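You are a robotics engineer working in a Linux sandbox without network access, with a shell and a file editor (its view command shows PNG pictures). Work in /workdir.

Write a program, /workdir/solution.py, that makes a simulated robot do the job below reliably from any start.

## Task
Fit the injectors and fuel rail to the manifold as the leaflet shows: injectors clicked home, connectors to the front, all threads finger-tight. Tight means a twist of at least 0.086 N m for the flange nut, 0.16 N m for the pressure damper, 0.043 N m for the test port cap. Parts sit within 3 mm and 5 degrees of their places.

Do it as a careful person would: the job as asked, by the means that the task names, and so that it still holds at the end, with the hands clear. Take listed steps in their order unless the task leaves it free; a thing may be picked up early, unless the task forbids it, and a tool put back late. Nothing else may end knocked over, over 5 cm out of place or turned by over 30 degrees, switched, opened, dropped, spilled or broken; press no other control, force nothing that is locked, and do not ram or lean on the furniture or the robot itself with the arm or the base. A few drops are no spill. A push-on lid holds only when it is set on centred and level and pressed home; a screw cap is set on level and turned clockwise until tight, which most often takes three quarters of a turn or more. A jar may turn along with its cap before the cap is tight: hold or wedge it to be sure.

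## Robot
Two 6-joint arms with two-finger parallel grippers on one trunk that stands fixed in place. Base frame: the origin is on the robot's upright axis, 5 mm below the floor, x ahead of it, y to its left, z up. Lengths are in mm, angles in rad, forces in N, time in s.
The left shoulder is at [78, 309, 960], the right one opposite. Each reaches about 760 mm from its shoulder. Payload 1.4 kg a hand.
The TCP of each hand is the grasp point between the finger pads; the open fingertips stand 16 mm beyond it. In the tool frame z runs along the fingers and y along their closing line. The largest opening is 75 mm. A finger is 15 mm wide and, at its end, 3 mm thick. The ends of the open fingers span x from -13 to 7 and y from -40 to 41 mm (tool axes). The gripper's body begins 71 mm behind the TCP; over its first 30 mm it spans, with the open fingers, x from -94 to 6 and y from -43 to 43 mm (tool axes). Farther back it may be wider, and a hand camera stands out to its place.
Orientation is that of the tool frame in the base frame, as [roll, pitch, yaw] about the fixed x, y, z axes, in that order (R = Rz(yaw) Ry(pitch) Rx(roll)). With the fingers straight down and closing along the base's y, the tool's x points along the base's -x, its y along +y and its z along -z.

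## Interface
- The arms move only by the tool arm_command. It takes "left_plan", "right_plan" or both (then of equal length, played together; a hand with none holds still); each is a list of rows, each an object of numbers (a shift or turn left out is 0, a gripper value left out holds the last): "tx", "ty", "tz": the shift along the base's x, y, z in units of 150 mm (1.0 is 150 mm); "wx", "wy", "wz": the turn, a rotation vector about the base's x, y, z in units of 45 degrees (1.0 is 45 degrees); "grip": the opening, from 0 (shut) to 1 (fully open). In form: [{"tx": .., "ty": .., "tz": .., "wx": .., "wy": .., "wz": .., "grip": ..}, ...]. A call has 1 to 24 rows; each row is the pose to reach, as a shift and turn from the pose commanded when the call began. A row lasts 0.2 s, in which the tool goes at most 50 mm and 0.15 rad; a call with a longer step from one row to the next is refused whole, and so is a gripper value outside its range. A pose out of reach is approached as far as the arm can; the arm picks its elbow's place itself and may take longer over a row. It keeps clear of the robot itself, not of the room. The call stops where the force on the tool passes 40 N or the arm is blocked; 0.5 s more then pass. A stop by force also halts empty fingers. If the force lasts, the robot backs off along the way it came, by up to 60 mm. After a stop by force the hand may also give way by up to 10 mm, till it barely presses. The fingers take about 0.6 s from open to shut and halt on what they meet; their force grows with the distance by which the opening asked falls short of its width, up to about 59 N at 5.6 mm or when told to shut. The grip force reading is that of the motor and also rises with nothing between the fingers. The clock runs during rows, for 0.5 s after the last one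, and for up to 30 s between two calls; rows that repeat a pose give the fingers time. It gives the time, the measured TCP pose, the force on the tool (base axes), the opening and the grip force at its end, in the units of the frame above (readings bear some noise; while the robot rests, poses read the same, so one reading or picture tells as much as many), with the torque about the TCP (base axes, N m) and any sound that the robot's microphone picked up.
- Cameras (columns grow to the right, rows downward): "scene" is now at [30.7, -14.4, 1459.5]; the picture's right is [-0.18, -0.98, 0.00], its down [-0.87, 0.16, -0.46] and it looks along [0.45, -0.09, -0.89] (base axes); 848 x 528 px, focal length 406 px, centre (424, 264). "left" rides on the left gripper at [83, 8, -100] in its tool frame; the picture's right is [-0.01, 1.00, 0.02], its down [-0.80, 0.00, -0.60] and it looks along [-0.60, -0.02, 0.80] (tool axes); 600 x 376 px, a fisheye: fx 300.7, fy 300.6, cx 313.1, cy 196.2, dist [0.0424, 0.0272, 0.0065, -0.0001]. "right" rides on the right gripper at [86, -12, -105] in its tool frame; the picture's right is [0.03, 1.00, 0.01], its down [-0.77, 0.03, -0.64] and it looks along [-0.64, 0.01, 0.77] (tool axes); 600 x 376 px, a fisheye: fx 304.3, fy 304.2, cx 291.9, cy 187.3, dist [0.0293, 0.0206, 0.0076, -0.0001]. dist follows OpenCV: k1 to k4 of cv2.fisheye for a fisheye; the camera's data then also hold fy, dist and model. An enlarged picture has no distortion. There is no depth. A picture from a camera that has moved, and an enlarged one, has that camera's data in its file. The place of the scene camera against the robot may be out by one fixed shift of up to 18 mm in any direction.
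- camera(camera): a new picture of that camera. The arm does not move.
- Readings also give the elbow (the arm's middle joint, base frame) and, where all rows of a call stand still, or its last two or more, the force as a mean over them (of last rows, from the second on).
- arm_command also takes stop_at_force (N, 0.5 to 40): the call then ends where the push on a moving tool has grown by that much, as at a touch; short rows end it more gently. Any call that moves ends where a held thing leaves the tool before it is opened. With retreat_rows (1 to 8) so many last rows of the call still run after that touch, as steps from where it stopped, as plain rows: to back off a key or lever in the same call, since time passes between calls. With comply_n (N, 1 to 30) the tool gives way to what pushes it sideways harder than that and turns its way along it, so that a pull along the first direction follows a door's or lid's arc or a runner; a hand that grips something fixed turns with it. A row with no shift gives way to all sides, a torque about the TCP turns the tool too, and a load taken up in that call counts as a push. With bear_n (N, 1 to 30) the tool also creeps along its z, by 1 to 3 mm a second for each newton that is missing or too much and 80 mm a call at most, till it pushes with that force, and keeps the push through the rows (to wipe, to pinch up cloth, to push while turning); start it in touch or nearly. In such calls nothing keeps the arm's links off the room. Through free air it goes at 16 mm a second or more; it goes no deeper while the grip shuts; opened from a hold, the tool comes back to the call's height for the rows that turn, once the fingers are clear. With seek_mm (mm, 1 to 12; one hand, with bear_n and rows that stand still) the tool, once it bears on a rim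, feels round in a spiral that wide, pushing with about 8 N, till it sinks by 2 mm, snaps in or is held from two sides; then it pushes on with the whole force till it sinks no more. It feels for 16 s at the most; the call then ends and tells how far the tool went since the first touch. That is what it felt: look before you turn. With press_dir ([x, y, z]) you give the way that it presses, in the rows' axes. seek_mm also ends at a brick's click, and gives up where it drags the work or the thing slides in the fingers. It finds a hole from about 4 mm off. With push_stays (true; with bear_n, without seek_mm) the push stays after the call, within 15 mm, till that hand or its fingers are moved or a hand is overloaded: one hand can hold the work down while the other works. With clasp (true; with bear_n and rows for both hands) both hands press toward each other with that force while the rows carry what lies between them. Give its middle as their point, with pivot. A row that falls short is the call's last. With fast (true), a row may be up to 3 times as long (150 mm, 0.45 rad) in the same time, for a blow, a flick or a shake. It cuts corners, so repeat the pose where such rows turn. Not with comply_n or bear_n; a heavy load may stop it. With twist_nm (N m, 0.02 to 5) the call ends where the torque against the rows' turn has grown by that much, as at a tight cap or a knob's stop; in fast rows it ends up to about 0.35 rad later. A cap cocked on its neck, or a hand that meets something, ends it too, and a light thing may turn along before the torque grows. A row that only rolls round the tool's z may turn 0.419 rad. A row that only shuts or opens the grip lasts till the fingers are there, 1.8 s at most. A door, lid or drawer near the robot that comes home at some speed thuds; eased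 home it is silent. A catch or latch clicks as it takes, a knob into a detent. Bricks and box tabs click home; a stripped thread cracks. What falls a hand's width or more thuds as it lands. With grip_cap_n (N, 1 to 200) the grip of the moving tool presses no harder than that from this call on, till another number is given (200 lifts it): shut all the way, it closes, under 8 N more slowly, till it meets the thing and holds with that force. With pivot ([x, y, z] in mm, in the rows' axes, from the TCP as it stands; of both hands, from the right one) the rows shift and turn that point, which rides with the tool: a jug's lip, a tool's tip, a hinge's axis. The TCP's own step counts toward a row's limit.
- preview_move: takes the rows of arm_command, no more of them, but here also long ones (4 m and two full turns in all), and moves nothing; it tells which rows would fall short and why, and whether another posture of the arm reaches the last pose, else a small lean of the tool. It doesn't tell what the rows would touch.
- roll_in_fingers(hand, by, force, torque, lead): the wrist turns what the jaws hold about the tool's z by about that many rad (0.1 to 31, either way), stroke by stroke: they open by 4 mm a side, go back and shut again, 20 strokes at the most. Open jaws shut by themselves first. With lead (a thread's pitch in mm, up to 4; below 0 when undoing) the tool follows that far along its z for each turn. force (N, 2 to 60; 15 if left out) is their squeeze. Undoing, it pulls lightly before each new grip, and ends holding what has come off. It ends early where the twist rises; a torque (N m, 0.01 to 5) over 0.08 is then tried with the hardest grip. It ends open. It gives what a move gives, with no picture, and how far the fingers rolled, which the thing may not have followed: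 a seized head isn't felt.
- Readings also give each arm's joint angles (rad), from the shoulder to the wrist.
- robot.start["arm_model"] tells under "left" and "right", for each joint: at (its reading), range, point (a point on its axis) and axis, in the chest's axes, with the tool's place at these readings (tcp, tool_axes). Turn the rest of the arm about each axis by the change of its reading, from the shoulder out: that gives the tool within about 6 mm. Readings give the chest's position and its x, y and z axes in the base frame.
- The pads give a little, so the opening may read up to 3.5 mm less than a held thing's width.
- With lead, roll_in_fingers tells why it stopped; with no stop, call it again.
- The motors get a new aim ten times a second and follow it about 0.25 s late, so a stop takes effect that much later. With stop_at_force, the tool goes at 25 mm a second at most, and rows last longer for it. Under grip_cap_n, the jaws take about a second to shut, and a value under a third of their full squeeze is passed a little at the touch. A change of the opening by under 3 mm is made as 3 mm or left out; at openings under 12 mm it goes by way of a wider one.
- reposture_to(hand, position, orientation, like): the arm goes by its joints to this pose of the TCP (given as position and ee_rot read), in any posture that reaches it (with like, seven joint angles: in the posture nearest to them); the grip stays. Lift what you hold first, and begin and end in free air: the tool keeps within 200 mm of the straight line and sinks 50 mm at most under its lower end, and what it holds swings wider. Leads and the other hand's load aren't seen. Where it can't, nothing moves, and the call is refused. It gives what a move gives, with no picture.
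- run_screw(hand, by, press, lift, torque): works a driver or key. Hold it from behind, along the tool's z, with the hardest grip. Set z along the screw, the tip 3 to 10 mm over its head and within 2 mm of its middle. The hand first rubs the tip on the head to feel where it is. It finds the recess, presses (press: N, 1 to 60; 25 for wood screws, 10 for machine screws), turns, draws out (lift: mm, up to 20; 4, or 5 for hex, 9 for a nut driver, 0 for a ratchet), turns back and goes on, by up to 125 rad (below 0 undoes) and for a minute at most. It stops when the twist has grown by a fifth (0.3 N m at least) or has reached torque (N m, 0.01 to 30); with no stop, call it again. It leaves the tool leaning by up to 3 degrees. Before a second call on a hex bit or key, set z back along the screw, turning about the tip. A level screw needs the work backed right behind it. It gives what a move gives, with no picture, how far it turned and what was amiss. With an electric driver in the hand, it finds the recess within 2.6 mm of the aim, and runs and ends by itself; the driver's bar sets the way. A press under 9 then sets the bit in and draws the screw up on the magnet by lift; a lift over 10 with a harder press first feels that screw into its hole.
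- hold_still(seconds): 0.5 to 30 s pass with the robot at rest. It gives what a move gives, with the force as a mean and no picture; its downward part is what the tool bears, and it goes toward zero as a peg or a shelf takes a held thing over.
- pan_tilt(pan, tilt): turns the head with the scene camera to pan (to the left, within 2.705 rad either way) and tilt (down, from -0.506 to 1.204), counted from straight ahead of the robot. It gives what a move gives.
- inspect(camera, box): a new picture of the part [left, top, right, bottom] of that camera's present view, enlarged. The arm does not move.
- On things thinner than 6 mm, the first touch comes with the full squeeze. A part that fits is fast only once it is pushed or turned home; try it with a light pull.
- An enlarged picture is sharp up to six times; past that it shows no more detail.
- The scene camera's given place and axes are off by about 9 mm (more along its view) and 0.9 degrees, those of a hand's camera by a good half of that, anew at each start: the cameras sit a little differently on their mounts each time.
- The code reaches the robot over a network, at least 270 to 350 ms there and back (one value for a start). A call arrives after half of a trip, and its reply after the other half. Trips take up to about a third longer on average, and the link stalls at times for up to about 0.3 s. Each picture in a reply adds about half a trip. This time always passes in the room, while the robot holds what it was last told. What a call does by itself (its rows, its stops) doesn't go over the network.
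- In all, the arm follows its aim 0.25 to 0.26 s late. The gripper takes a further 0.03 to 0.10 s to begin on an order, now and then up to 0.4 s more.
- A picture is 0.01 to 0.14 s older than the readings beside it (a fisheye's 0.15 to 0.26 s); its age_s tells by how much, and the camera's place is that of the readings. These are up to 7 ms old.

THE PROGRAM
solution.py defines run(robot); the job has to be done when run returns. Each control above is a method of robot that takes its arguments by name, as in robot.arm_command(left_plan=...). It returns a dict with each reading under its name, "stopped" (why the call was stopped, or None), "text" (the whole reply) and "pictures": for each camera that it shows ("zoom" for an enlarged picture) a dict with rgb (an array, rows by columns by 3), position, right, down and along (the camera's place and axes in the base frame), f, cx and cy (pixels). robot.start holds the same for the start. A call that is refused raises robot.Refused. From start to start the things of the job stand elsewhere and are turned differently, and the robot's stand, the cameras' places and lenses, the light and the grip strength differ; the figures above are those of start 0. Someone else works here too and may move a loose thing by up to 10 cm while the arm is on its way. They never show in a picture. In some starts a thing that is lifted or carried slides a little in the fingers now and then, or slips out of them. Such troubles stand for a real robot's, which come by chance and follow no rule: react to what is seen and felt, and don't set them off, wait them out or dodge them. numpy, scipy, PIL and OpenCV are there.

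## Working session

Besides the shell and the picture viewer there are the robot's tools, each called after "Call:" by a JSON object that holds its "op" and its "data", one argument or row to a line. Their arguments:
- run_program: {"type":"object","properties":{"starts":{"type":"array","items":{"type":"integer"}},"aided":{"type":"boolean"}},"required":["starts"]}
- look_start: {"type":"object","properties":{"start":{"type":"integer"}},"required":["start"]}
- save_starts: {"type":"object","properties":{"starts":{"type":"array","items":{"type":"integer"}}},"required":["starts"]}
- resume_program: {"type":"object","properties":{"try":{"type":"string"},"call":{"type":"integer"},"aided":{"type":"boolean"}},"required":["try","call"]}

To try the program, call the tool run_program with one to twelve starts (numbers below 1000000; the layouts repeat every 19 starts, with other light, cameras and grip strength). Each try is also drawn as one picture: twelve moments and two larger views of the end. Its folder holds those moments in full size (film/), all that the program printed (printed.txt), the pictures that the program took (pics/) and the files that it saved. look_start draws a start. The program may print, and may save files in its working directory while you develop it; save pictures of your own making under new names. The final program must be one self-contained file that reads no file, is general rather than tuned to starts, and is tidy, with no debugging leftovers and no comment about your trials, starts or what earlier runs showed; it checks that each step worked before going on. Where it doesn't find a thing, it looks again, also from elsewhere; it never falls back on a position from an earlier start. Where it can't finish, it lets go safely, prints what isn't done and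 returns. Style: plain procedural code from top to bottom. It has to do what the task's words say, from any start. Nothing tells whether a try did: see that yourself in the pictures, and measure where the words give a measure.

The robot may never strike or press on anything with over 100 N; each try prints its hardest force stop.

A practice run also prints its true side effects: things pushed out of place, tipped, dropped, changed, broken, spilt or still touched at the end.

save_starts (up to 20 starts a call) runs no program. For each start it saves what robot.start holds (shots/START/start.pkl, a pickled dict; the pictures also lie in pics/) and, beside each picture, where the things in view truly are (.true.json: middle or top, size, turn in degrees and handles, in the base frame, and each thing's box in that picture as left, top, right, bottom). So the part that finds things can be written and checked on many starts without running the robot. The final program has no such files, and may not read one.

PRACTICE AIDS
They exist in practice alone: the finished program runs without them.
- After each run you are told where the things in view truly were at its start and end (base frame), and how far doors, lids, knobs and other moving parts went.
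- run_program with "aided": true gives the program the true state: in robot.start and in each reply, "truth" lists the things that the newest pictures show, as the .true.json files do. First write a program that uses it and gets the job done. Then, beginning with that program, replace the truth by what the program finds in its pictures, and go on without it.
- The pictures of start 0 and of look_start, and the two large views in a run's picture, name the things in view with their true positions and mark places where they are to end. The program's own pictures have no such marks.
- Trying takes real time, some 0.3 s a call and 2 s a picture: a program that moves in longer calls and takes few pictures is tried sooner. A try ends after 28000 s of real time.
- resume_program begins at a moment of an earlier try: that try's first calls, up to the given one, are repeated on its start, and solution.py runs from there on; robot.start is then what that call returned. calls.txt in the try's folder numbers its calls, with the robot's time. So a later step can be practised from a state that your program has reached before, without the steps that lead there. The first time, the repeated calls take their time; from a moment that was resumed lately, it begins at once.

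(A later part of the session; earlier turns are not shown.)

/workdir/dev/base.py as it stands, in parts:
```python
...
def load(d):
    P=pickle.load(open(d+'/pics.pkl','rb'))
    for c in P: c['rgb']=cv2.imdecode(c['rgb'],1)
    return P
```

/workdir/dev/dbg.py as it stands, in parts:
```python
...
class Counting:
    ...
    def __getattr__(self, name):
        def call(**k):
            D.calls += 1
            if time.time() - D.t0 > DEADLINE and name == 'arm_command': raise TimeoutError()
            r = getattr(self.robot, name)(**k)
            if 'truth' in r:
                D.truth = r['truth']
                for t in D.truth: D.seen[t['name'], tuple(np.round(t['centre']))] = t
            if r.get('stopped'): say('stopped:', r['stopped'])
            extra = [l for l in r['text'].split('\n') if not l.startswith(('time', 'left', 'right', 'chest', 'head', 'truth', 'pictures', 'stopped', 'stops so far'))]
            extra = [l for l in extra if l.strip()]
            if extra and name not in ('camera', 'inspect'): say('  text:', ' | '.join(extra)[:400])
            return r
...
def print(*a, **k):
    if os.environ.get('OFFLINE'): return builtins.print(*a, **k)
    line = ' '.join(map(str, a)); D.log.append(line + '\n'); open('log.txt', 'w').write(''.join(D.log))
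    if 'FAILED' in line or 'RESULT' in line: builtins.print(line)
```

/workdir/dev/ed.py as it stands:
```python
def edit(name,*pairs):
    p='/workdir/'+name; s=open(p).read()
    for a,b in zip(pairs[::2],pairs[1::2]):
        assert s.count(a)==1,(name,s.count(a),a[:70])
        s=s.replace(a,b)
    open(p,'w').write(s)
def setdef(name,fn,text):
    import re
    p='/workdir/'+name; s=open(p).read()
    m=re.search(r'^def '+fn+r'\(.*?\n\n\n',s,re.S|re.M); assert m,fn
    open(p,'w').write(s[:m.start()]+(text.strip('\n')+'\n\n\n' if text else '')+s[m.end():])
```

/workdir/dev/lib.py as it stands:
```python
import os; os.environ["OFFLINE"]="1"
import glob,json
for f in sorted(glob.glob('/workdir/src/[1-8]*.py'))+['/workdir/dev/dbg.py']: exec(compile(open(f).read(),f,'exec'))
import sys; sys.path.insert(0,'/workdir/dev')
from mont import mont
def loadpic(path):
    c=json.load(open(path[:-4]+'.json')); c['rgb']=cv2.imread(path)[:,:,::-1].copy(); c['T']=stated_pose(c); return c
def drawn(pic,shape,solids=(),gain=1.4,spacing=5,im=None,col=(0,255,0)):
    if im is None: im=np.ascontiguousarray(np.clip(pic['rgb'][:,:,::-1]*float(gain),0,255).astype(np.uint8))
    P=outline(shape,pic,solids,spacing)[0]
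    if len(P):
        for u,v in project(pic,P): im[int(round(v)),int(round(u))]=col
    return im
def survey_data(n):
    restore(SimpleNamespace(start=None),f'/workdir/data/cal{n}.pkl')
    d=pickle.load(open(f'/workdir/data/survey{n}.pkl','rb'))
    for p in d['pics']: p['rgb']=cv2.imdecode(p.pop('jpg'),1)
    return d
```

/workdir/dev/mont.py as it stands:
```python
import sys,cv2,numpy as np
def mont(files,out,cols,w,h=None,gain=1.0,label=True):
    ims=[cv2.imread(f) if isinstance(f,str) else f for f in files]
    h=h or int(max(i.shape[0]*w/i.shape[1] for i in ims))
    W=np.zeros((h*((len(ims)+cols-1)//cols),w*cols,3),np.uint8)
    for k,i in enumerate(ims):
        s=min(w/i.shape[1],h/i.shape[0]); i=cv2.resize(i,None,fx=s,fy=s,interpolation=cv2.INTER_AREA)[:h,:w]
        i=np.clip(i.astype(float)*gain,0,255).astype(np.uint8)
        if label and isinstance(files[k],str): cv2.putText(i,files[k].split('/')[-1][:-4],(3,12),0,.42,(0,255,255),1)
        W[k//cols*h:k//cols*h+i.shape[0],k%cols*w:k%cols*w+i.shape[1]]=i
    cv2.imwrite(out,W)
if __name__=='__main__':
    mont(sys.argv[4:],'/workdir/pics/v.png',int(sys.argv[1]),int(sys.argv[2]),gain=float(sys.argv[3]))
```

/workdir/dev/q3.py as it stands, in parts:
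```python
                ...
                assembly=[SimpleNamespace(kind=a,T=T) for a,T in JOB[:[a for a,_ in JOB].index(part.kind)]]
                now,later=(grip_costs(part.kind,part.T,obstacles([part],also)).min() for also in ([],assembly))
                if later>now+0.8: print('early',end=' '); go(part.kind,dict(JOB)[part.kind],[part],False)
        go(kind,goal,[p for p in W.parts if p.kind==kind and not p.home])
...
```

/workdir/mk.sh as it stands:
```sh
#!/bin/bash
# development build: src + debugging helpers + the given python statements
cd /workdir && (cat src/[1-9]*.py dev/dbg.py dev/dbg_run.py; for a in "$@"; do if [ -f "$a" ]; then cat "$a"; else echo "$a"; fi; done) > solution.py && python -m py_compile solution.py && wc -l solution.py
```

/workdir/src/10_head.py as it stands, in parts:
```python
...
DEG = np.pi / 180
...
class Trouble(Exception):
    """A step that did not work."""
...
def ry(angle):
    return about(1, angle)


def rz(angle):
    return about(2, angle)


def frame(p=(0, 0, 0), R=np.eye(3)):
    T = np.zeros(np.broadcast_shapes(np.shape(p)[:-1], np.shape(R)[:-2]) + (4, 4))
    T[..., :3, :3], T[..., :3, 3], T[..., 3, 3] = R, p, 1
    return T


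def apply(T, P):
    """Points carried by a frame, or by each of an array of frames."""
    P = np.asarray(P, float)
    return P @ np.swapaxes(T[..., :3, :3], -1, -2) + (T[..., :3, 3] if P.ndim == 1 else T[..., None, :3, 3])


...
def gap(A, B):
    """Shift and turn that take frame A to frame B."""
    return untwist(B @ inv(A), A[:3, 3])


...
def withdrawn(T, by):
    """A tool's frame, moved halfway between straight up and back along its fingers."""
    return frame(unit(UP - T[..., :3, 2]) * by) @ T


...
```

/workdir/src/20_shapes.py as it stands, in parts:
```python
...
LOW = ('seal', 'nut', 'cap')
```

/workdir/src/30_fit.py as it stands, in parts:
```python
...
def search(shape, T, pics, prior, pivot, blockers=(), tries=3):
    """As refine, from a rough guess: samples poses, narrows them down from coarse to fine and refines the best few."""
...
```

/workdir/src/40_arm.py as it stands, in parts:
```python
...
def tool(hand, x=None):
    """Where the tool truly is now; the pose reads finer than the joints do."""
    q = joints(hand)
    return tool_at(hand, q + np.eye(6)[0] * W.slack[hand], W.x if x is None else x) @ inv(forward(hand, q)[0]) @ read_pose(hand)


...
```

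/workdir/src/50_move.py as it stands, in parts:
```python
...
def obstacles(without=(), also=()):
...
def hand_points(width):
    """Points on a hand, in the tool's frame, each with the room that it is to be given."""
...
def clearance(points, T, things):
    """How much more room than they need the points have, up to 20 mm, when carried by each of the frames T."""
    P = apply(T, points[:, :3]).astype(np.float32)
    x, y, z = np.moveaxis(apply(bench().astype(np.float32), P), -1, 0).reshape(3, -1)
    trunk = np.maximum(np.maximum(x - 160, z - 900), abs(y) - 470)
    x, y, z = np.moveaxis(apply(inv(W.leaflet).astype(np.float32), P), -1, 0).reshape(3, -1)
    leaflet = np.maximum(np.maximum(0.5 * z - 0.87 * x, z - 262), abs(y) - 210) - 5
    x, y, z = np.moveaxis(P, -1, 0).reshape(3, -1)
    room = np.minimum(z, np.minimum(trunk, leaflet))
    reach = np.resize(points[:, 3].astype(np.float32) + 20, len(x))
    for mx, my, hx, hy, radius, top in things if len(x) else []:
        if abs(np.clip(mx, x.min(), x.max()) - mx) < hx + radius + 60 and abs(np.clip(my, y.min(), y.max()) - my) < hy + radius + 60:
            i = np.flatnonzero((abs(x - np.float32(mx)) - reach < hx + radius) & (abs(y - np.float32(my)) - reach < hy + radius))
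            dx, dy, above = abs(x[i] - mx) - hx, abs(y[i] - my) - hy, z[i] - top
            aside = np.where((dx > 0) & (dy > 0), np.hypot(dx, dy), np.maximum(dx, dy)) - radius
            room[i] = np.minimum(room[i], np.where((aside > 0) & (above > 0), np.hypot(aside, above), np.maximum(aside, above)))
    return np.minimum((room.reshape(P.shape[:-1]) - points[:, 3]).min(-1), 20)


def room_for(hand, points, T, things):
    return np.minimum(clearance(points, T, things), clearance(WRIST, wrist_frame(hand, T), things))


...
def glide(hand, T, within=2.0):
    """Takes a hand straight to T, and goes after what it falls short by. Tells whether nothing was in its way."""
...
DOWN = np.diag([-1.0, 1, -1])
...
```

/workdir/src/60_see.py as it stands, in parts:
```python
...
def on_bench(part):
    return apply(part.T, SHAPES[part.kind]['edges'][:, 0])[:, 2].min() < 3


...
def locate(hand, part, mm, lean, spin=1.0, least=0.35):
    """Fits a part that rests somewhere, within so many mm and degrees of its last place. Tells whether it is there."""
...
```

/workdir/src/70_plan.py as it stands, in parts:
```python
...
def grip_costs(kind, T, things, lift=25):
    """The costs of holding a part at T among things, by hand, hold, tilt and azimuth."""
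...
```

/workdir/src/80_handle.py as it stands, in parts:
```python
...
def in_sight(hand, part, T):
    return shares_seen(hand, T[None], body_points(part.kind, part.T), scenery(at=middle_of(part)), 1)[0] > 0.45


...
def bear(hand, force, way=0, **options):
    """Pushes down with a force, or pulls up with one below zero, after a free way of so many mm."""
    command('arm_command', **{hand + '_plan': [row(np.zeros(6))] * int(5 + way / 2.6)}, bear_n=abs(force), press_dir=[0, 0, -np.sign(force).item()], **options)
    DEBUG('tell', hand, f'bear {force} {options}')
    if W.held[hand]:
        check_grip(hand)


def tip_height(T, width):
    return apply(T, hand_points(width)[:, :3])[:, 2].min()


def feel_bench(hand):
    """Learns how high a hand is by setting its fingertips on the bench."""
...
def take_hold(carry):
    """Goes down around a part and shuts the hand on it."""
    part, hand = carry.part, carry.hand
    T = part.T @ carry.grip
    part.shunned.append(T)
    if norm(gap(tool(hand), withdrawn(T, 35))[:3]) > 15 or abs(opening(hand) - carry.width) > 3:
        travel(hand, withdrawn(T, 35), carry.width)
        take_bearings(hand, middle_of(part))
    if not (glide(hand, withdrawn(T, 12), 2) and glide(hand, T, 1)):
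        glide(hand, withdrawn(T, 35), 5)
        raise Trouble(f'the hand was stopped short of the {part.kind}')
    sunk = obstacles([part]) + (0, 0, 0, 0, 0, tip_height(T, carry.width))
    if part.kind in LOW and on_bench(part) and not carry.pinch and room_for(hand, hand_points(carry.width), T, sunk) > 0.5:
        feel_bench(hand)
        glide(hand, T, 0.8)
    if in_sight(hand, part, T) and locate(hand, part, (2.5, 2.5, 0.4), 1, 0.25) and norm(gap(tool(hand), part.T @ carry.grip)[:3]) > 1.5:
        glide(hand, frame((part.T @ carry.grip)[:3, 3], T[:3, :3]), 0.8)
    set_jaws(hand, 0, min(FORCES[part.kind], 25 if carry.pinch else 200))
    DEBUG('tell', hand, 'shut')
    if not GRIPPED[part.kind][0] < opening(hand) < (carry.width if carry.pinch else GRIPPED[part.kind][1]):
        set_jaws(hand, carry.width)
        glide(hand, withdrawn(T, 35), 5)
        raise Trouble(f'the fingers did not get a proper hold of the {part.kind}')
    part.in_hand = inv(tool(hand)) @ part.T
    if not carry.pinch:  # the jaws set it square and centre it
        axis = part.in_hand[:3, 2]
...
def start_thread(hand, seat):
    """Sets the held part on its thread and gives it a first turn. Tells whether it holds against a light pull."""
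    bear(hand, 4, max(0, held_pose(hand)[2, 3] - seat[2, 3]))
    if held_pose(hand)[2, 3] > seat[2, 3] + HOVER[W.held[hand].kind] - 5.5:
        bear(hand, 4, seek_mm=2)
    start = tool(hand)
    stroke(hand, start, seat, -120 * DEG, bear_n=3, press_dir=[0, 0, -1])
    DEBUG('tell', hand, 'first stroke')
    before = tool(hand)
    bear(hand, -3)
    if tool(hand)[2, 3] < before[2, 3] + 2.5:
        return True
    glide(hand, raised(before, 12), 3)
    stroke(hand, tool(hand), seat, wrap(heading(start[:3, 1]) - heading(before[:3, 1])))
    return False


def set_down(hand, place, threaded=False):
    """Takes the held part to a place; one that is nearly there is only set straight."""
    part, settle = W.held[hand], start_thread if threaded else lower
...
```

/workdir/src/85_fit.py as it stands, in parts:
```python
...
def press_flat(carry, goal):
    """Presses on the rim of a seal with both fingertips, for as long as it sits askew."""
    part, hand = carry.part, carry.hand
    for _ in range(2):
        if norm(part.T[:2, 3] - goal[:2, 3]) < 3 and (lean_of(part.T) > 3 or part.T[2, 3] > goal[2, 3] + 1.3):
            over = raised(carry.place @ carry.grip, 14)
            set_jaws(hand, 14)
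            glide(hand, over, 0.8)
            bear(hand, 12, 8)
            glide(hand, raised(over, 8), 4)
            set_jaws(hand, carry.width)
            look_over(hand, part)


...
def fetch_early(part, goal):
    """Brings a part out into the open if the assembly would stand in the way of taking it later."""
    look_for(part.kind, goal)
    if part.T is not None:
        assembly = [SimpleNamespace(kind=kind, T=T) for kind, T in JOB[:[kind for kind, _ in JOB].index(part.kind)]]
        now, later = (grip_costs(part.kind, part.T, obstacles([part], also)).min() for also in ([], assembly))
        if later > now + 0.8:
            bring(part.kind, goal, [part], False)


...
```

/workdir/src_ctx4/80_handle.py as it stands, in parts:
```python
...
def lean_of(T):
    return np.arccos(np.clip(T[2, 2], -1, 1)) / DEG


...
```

```bash
cd /workdir && cat > /tmp/a.py <<'EOF'
exec(open('/workdir/dev/lib.py').read())
import re
out=pickle.load(open('/workdir/runs/041_start24/prev.pkl','rb'))
print(out[0][4])
P=hand_points(75)
for y,z,tilt,az,t in out:
    m=re.search(r"row (\d): ([^;]*); short by ([\d.]+) mm",t)
    if not m or m.group(1)!='3' or 'body' not in m.group(2): print(y,z,tilt,az,'--',m and m.group(1),m and m.group(2)[:40]); continue
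    x=60+float(m.group(3)); R=rz(az*DEG)@ry(-tilt*DEG)@DOWN; T=frame((x,y,z),R)
    Q=apply(T,P[:,:3]); d=np.maximum(Q[:,0]-160,Q[:,2]-900)-P[:,3]; k=d.argmin()
    print(y,z,tilt,az,'x',x,'model room %.0f'%d[k],P[k,:3].round(),Q[k].round())
EOF
python /tmp/a.py
```

```text
right hand would fall short: row 1, 2, 3 (row 1: joint 4 at its end (1 is at the shoulder); short by 197.0 mm and 0.89 rad; no clear posture reaches the last pose from here)
100 750 0 -60 -- 1 joint 4 at its end (1 is at the shoulder
100 750 0 -30 -- 1 joint 4 at its end (1 is at the shoulder
100 750 0 150 -- 1 joint 4 at its end (1 is at the shoulder
100 750 30 -30 -- 1 joint 4 at its end (1 is at the shoulder
100 750 30 0 x 320.0 model room 7 [  84.  -11. -122.] [186.  89. 814.]
100 750 30 30 x 300.0 model room -0 [  84.   11. -122.] [179.  43. 814.]
100 750 30 60 x 250.0 model room -5 [  84.   11. -122.] [174. -10. 814.]
100 750 30 90 x 236.0 model room 10 [-93.  62. -66.] [174. 148. 854.]
100 750 30 120 -- 1 joint 4 at its end (1 is at the shoulder
100 750 55 -30 -- 1 joint 4 at its end (1 is at the shoulder
100 750 55 0 x 298.0 model room -29 [  84.  -11. -122.] [150.  89. 751.]
100 750 55 30 x 280.0 model room -33 [  84.   11. -122.] [146.  35. 751.]
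100 750 55 60 x 252.0 model room -11 [  84.   11. -122.] [168. -23. 751.]
100 750 55 90 x 234.0 model room 8 [-93.  62. -66.] [172.  99. 864.]
100 750 55 120 x 233.0 model room 12 [-93.  59. -50.] [175.  81. 855.]
100 750 -30 -60 -- 1 joint 4 at its end (1 is at the shoulder
100 750 -30 150 -- 1 joint 4 at its end (1 is at the shoulder
100 850 0 -60 -- 1 joint 4 at its end (1 is at the shoulder
100 850 0 150 -- 1 joint 4 at its end (1 is at the shoulder
100 850 30 -30 -- 1 joint 4 at its end (1 is at the shoulder
100 850 30 0 x 183.0 model room -12 [  7. -38. -50.] [152.  62. 890.]
100 850 30 30 x 204.0 model room -14 [  7.  59. -50.] [147. 136. 890.]
100 850 30 60 x 215.0 model room -14 [  7.  59. -50.] [148. 103. 890.]
100 850 30 90 x 219.0 model room -7 [  7.  62. -58.] [158.  65. 897.]
100 850 30 120 -- 1 joint 4 at its end (1 is at the shoulder
100 850 55 -30 -- 1 joint 4 at its end (1 is at the shoulder
100 850 55 0 x 331.0 model room 4 [  84.  -11. -122.] [183.  89. 851.]
100 850 55 30 x 312.0 model room -1 [  84.   11. -122.] [178.  35. 851.]
100 850 55 60 x 256.0 model room -7 [  84.   11. -122.] [172. -23. 851.]
100 850 55 90 x 221.0 model room -5 [-11.  62. -66.] [160.  52. 897.]
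100 850 55 120 x 215.0 model room 8 [-44.  53. -34.] [170.  71. 905.]
100 850 -30 -60 -- 1 joint 4 at its end (1 is at the shoulder
100 850 -30 150 -- 1 joint 4 at its end (1 is at the shoulder
-200 750 0 -90 x 233.0 model room 7 [-93. -62. -66.] [ 172. -293.  816.]
-200 750 0 -60 x 229.0 model room -2 [  84.  -11. -122.] [ 177. -133.  872.]
-200 750 0 -30 x 244.0 model room -13 [  84.  -11. -122.] [ 166. -168.  872.]
-200 750 0 0 x 257.0 model room -6 [  84.  -11. -122.] [ 173. -211.  872.]
-200 750 0 30 x 247.0 model room -10 [  84.   11. -122.] [ 169. -232.  872.]
-200 750 0 60 x 231.0 model room 0 [  84.   11. -122.] [ 179. -267.  872.]
-200 750 0 90 x 237.0 model room 11 [-93.  62. -66.] [ 176. -107.  816.]
-200 750 0 120 x 273.0 model room 9 [-93.  62. -66.] [ 173. -150.  816.]
-200 750 30 -90 -- 1 joint 4 at its end (1 is at the shoulder
-200 750 30 -60 x 265.0 model room 10 [  84.  -11. -122.] [189. -90. 814.]
-200 750 30 -30 x 307.0 model room 7 [  84.  -11. -122.] [ 186. -143.  814.]
-200 750 30 0 x 320.0 model room 7 [  84.  -11. -122.] [ 186. -211.  814.]
-200 750 30 30 x 300.0 model room -0 [  84.   11. -122.] [ 179. -257.  814.]
-200 750 30 60 x 250.0 model room -5 [  84.   11. -122.] [ 174. -310.  814.]
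-200 750 30 90 x 236.0 model room 10 [-93.  62. -66.] [ 174. -152.  854.]
-200 750 30 120 -- 1 joint 4 at its end (1 is at the shoulder
-200 750 55 -60 -- 3 joint 6 at its end (1 is at the shoulder
-200 750 55 -30 x 288.0 model room -25 [  84.  -11. -122.] [ 154. -135.  751.]
-200 750 55 0 x 298.0 model room -29 [  84.  -11. -122.] [ 150. -211.  751.]
-200 750 55 30 -- 3 joint 3, 4 at its end (1 is at the shoul
-200 750 55 60 -- 3 joint 3 at its end (1 is at the shoulder
-200 750 55 90 x 234.0 model room 8 [-93.  62. -66.] [ 172. -201.  864.]
-200 750 -30 -90 x 232.0 model room 6 [-93. -62. -66.] [ 170. -314.  761.]
-200 750 -30 -60 -- 1 joint 4 at its end (1 is at the shoulder
-200 750 -30 -30 -- 1 joint 4 at its end (1 is at the shoulder
-200 750 -30 0 -- 1 joint 4 at its end (1 is at the shoulder
-200 750 -30 30 -- 1 joint 4 at its end (1 is at the shoulder
-200 750 -30 60 -- 1 joint 4 at its end (1 is at the shoulder
-200 750 -30 90 -- 1 joint 4 at its end (1 is at the shoulder
-200 750 -30 120 -- 1 joint 4 at its end (1 is at the shoulder
-200 850 0 -90 x 218.0 model room -4 [-93. -59. -50.] [ 159. -293.  900.]
-200 850 0 -60 x 212.0 model room -4 [  7. -59. -50.] [ 157. -224.  900.]
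-200 850 0 -30 x 198.0 model room -1 [  7. -59. -50.] [ 162. -248.  900.]
-200 850 0 0 x 178.0 model room 7 [  7. -38. -58.] [ 171. -238.  908.]
-200 850 0 30 x 200.0 model room 1 [  7.  59. -50.] [ 164. -152.  900.]
-200 850 0 60 x 210.0 model room -5 [  7.  56. -42.] [ 158. -178.  892.]
-200 850 0 90 x 218.0 model room -4 [-93.  59. -50.] [ 159. -107.  900.]
-200 850 0 120 x 220.0 model room -15 [-52.  53. -34.] [ 148. -181.  884.]
-200 850 30 -90 -- 1 joint 4 at its end (1 is at the shoulder
-200 850 30 -60 x 215.0 model room -14 [  7. -59. -50.] [ 148. -203.  890.]
-200 850 30 -30 x 201.0 model room -14 [  7. -59. -50.] [ 144. -236.  890.]
-200 850 30 0 x 183.0 model room -12 [  7. -38. -50.] [ 152. -238.  890.]
-200 850 30 30 x 244.0 model room -5 [  84.  -11. -122.] [ 134. -276.  914.]
-200 850 30 60 x 215.0 model room -14 [  7.  59. -50.] [ 148. -197.  890.]
-200 850 30 90 x 219.0 model room -7 [  7.  62. -58.] [ 158. -235.  897.]
-200 850 30 120 -- 1 joint 4 at its end (1 is at the shoulder
-200 850 55 -60 -- 3 joint 6 at its end (1 is at the shoulder
-200 850 55 -30 x 318.0 model room 5 [  84.  -11. -122.] [ 184. -135.  851.]
-200 850 55 0 x 331.0 model room 4 [  84.  -11. -122.] [ 183. -211.  851.]
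-200 850 55 30 x 312.0 model room -1 [  84.   11. -122.] [ 178. -265.  851.]
-200 850 55 60 x 256.0 model room -7 [  84.   11. -122.] [ 172. -323.  851.]
-200 850 55 90 x 221.0 model room -5 [-11.  62. -66.] [ 160. -248.  897.]
-200 850 -30 -90 x 236.0 model room 10 [-93. -62. -66.] [ 174. -314.  861.]
-200 850 -30 -60 -- 1 joint 4 at its end (1 is at the shoulder
-200 850 -30 -30 -- 1 joint 4 at its end (1 is at the shoulder
-200 850 -30 60 -- 1 joint 4 at its end (1 is at the shoulder
-200 850 -30 90 -- 1 joint 4 at its end (1 is at the shoulder
-200 850 -30 120 -- 1 joint 4 at its end (1 is at the shoulder
```

```bash
cd /workdir
cp -r src src_ctx5 && cat > /tmp/e.py <<'EOF'
exec(open('/workdir/dev/ed.py').read())
edit('50_move.py', "np.maximum(x - 160, z - 900)", "np.maximum(x - 184, z - 905)",
"""    \"\"\"Takes a hand straight to T, and goes after what it falls short by. Tells whether nothing was in its way.\"\"\"""",
"""    \"\"\"Takes a hand straight to T, and goes after what it falls short by. Tells whether it got there.\"\"\"""",
"""            return False
    return True


def between""", """            return False
    return norm(gap(tool(hand), T)[:3]) < within + 3


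def between""")
edit('80_handle.py', """    if not (glide(hand, withdrawn(T, 12), 2) and glide(hand, T, 1)):
        glide(hand, withdrawn(T, 35), 5)
        raise Trouble(f'the hand was stopped short of the {part.kind}')
    sunk = obstacles([part]) + (0, 0, 0, 0, 0, tip_height(T, carry.width))
    if part.kind in LOW and on_bench(part) and not carry.pinch and room_for(hand, hand_points(carry.width), T, sunk) > 0.5:
        feel_bench(hand)
        glide(hand, T, 0.8)
    if in_sight(hand, part, T) and locate(hand, part, (2.5, 2.5, 0.4), 1, 0.25) and norm(gap(tool(hand), part.T @ carry.grip)[:3]) > 1.5:
        glide(hand, frame((part.T @ carry.grip)[:3, 3], T[:3, :3]), 0.8)
""", """    there = glide(hand, withdrawn(T, 12), 2) and glide(hand, T, 1)
    sunk = obstacles([part]) + (0, 0, 0, 0, 0, tip_height(T, carry.width))
    if there and part.kind in LOW and on_bench(part) and not carry.pinch and room_for(hand, hand_points(carry.width), T, sunk) > 0.5:
        feel_bench(hand)
        there = glide(hand, T, 0.8)
    if there and in_sight(hand, part, T) and locate(hand, part, (2.5, 2.5, 0.4), 1, 0.25) and norm(gap(tool(hand), part.T @ carry.grip)[:3]) > 1.5:
        there = glide(hand, frame((part.T @ carry.grip)[:3, 3], T[:3, :3]), 0.8)
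    if not there:
        glide(hand, withdrawn(T, 35), 5)
        raise Trouble(f'the hand was stopped short of the {part.kind}')
""")
edit('85_fit.py', """    for _ in range(2):
        if norm(part.T[:2, 3] - goal[:2, 3]) < 3 and (lean_of(part.T) > 3 or part.T[2, 3] > goal[2, 3] + 1.3):""",
"""    for force in (12, 20):
        if norm(part.T[:2, 3] - goal[:2, 3]) < 3 and (lean_of(part.T) > 3 or part.T[2, 3] > goal[2, 3] + 1.8):""",
"bear(hand, 12, 8)", "bear(hand, force, 8)",
"""        now, later = (grip_costs(part.kind, part.T, obstacles([part], also)).min() for also in ([], assembly))
        if later > now + 0.8:""", """        alone, now, later = (grip_costs(part.kind, part.T, things).min() for things in (None, obstacles([part]), obstacles([part], assembly)))
        if later > min(now, alone + 2) + 0.8:""",
"if the assembly would stand in the way of taking it later", "if it would be hard to take once the assembly has grown")
EOF
python /tmp/e.py
python - <<'EOF'
import re
s=open('/workdir/dev/dbg.py').read()
s=s.replace("""if not l.startswith(('time', 'left', 'right', 'chest',""","""if 'out of reach' in l or not l.startswith(('time', 'left', 'right', 'chest',""")
open('/workdir/dev/dbg.py','w').write(s)
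EOF
(python dev/q3.py 5 0 1 2 3 4 6 7 8 > /tmp/q_a.txt 2>&1 &) ; timeout 570 python dev/q3.py 12 14 9 10 11 13 15 16 17 18 > /tmp/q_b.txt 2>&1; cat /tmp/q_a.txt /tmp/q_b.txt | python -c "
import sys,re
for l in sys.stdin:
    if 'src' in l: print(l.strip())
    else: print('    ',[s.strip() for s in l.split('|') if 'FAIL' in s or 'early' in s or '#' in s or any(float(c)>4 for c in re.findall(r'\[([\d.]+|inf)\]',s))], l.count('@'))"
```

```text
5: src []
     [] 1
0: src [('spa', inf)]
     ['spa[36.2] l25.8/52#-150,-160 r30/24'] 1
1: src []
     [] 1
2: src []
     ['inj[4.2] l27/28@-50,245 r27/24', 'inj[5.4] l27/46@-50,245 r27/24'] 5
3: src []
     [] 0
4: src []
     [] 0
6: src []
     [] 1
7: src [('nut', 2.5)]
     ['nut[5.7] l27/48@-50,-240 r27/8'] 3
8: src [('spa', 5.7), ('inj', inf), ('nut', inf)]
     ['early cap[5.2] r26/24@-150,120', 'inj[4.6] l28.2/11#-129,229 l27/28', 'spa[8.2] r25/60', 'nut[10.0] r24.4/30#-100,200 r27/24'] 3
12: src [('dam', inf), ('cap', 4.5)]
     ['cap[28.4] l21.8/39#-100,-200 l26/24', 'dam[13.2] r46.2/43#-150,160 r51/36'] 1
14: src [('inj', inf)]
     ['inj[9.2] l28.2/28#-172,332 l27/33@0,-132 r27/8'] 3
9: src []
     [] 2
10: src [('spa', inf)]
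     ['spa[27.4] r25.8/30#-150,120 r30/20'] 2
11: src []
     [] 0
13: src []
     [] 0
15: src []
     [] 1
16: src []
     ['nut[6.6] l27/52@-100,-280 r27/40'] 4
17: src []
     [] 1
18: src []
     ['early dam[3.9] r51/36@-50,-400', 'inj[4.3] l27/28@-50,245 r27/28', 'inj[5.3] l27/51@-50,245 r27/36'] 5Traceback (most recent call last):
  File "/tmp/e.py", line 2, in <module>
    edit('50_move.py', "np.maximum(x - 160, z - 900)", "np.maximum(x - 184, z - 905)",
    ~~~~^^^^^^^^^^^^^^^^^^^^^^^^^^^^^^^^^^^^^^^^^^^^^^^^^^^^^^^^^^^^^^^^^^^^^^^^^^^^^^
    """    \"\"\"Takes a hand straight to T, and goes after what it falls short by. Tells whether nothing was in its way.\"\"\"""",
    ^^^^^^^^^^^^^^^^^^^^^^^^^^^^^^^^^^^^^^^^^^^^^^^^^^^^^^^^^^^^^^^^^^^^^^^^^^^^^^^^^^^^^^^^^^^^^^^^^^^^^^^^^^^^^^^^^^^^^^^^^^^^^^^
    ...<8 lines>...
    
    
    def between""")
    ^^^^^^^^^^^^^^^
  File "<string>", line 2, in edit
FileNotFoundError: [Errno 2] No such file or directory: '/workdir/50_move.py'
```

```bash
cd /workdir && sed -i "s/edit('\([0-9]\)/edit('src\/\1/" /tmp/e.py && python /tmp/e.py && python - <<'EOF'
s=open('/workdir/dev/q3.py').read()
s=s.replace("now,later=(grip_costs(part.kind,part.T,obstacles([part],also)).min() for also in ([],assembly))","alone,now,later=(grip_costs(part.kind,part.T,t).min() for t in (None,obstacles([part]),obstacles([part],assembly)))").replace("if later>now+0.8","if later>min(now,alone+2)+0.8")
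open('/workdir/dev/q3.py','w').write(s)
EOF
grep -n "184" src/50_move.py; ./mk.sh "DEADLINE=3600"
```

```text
57:    trunk = np.maximum(np.maximum(x - 184, z - 905), abs(y) - 470)
1982 solution.py
```

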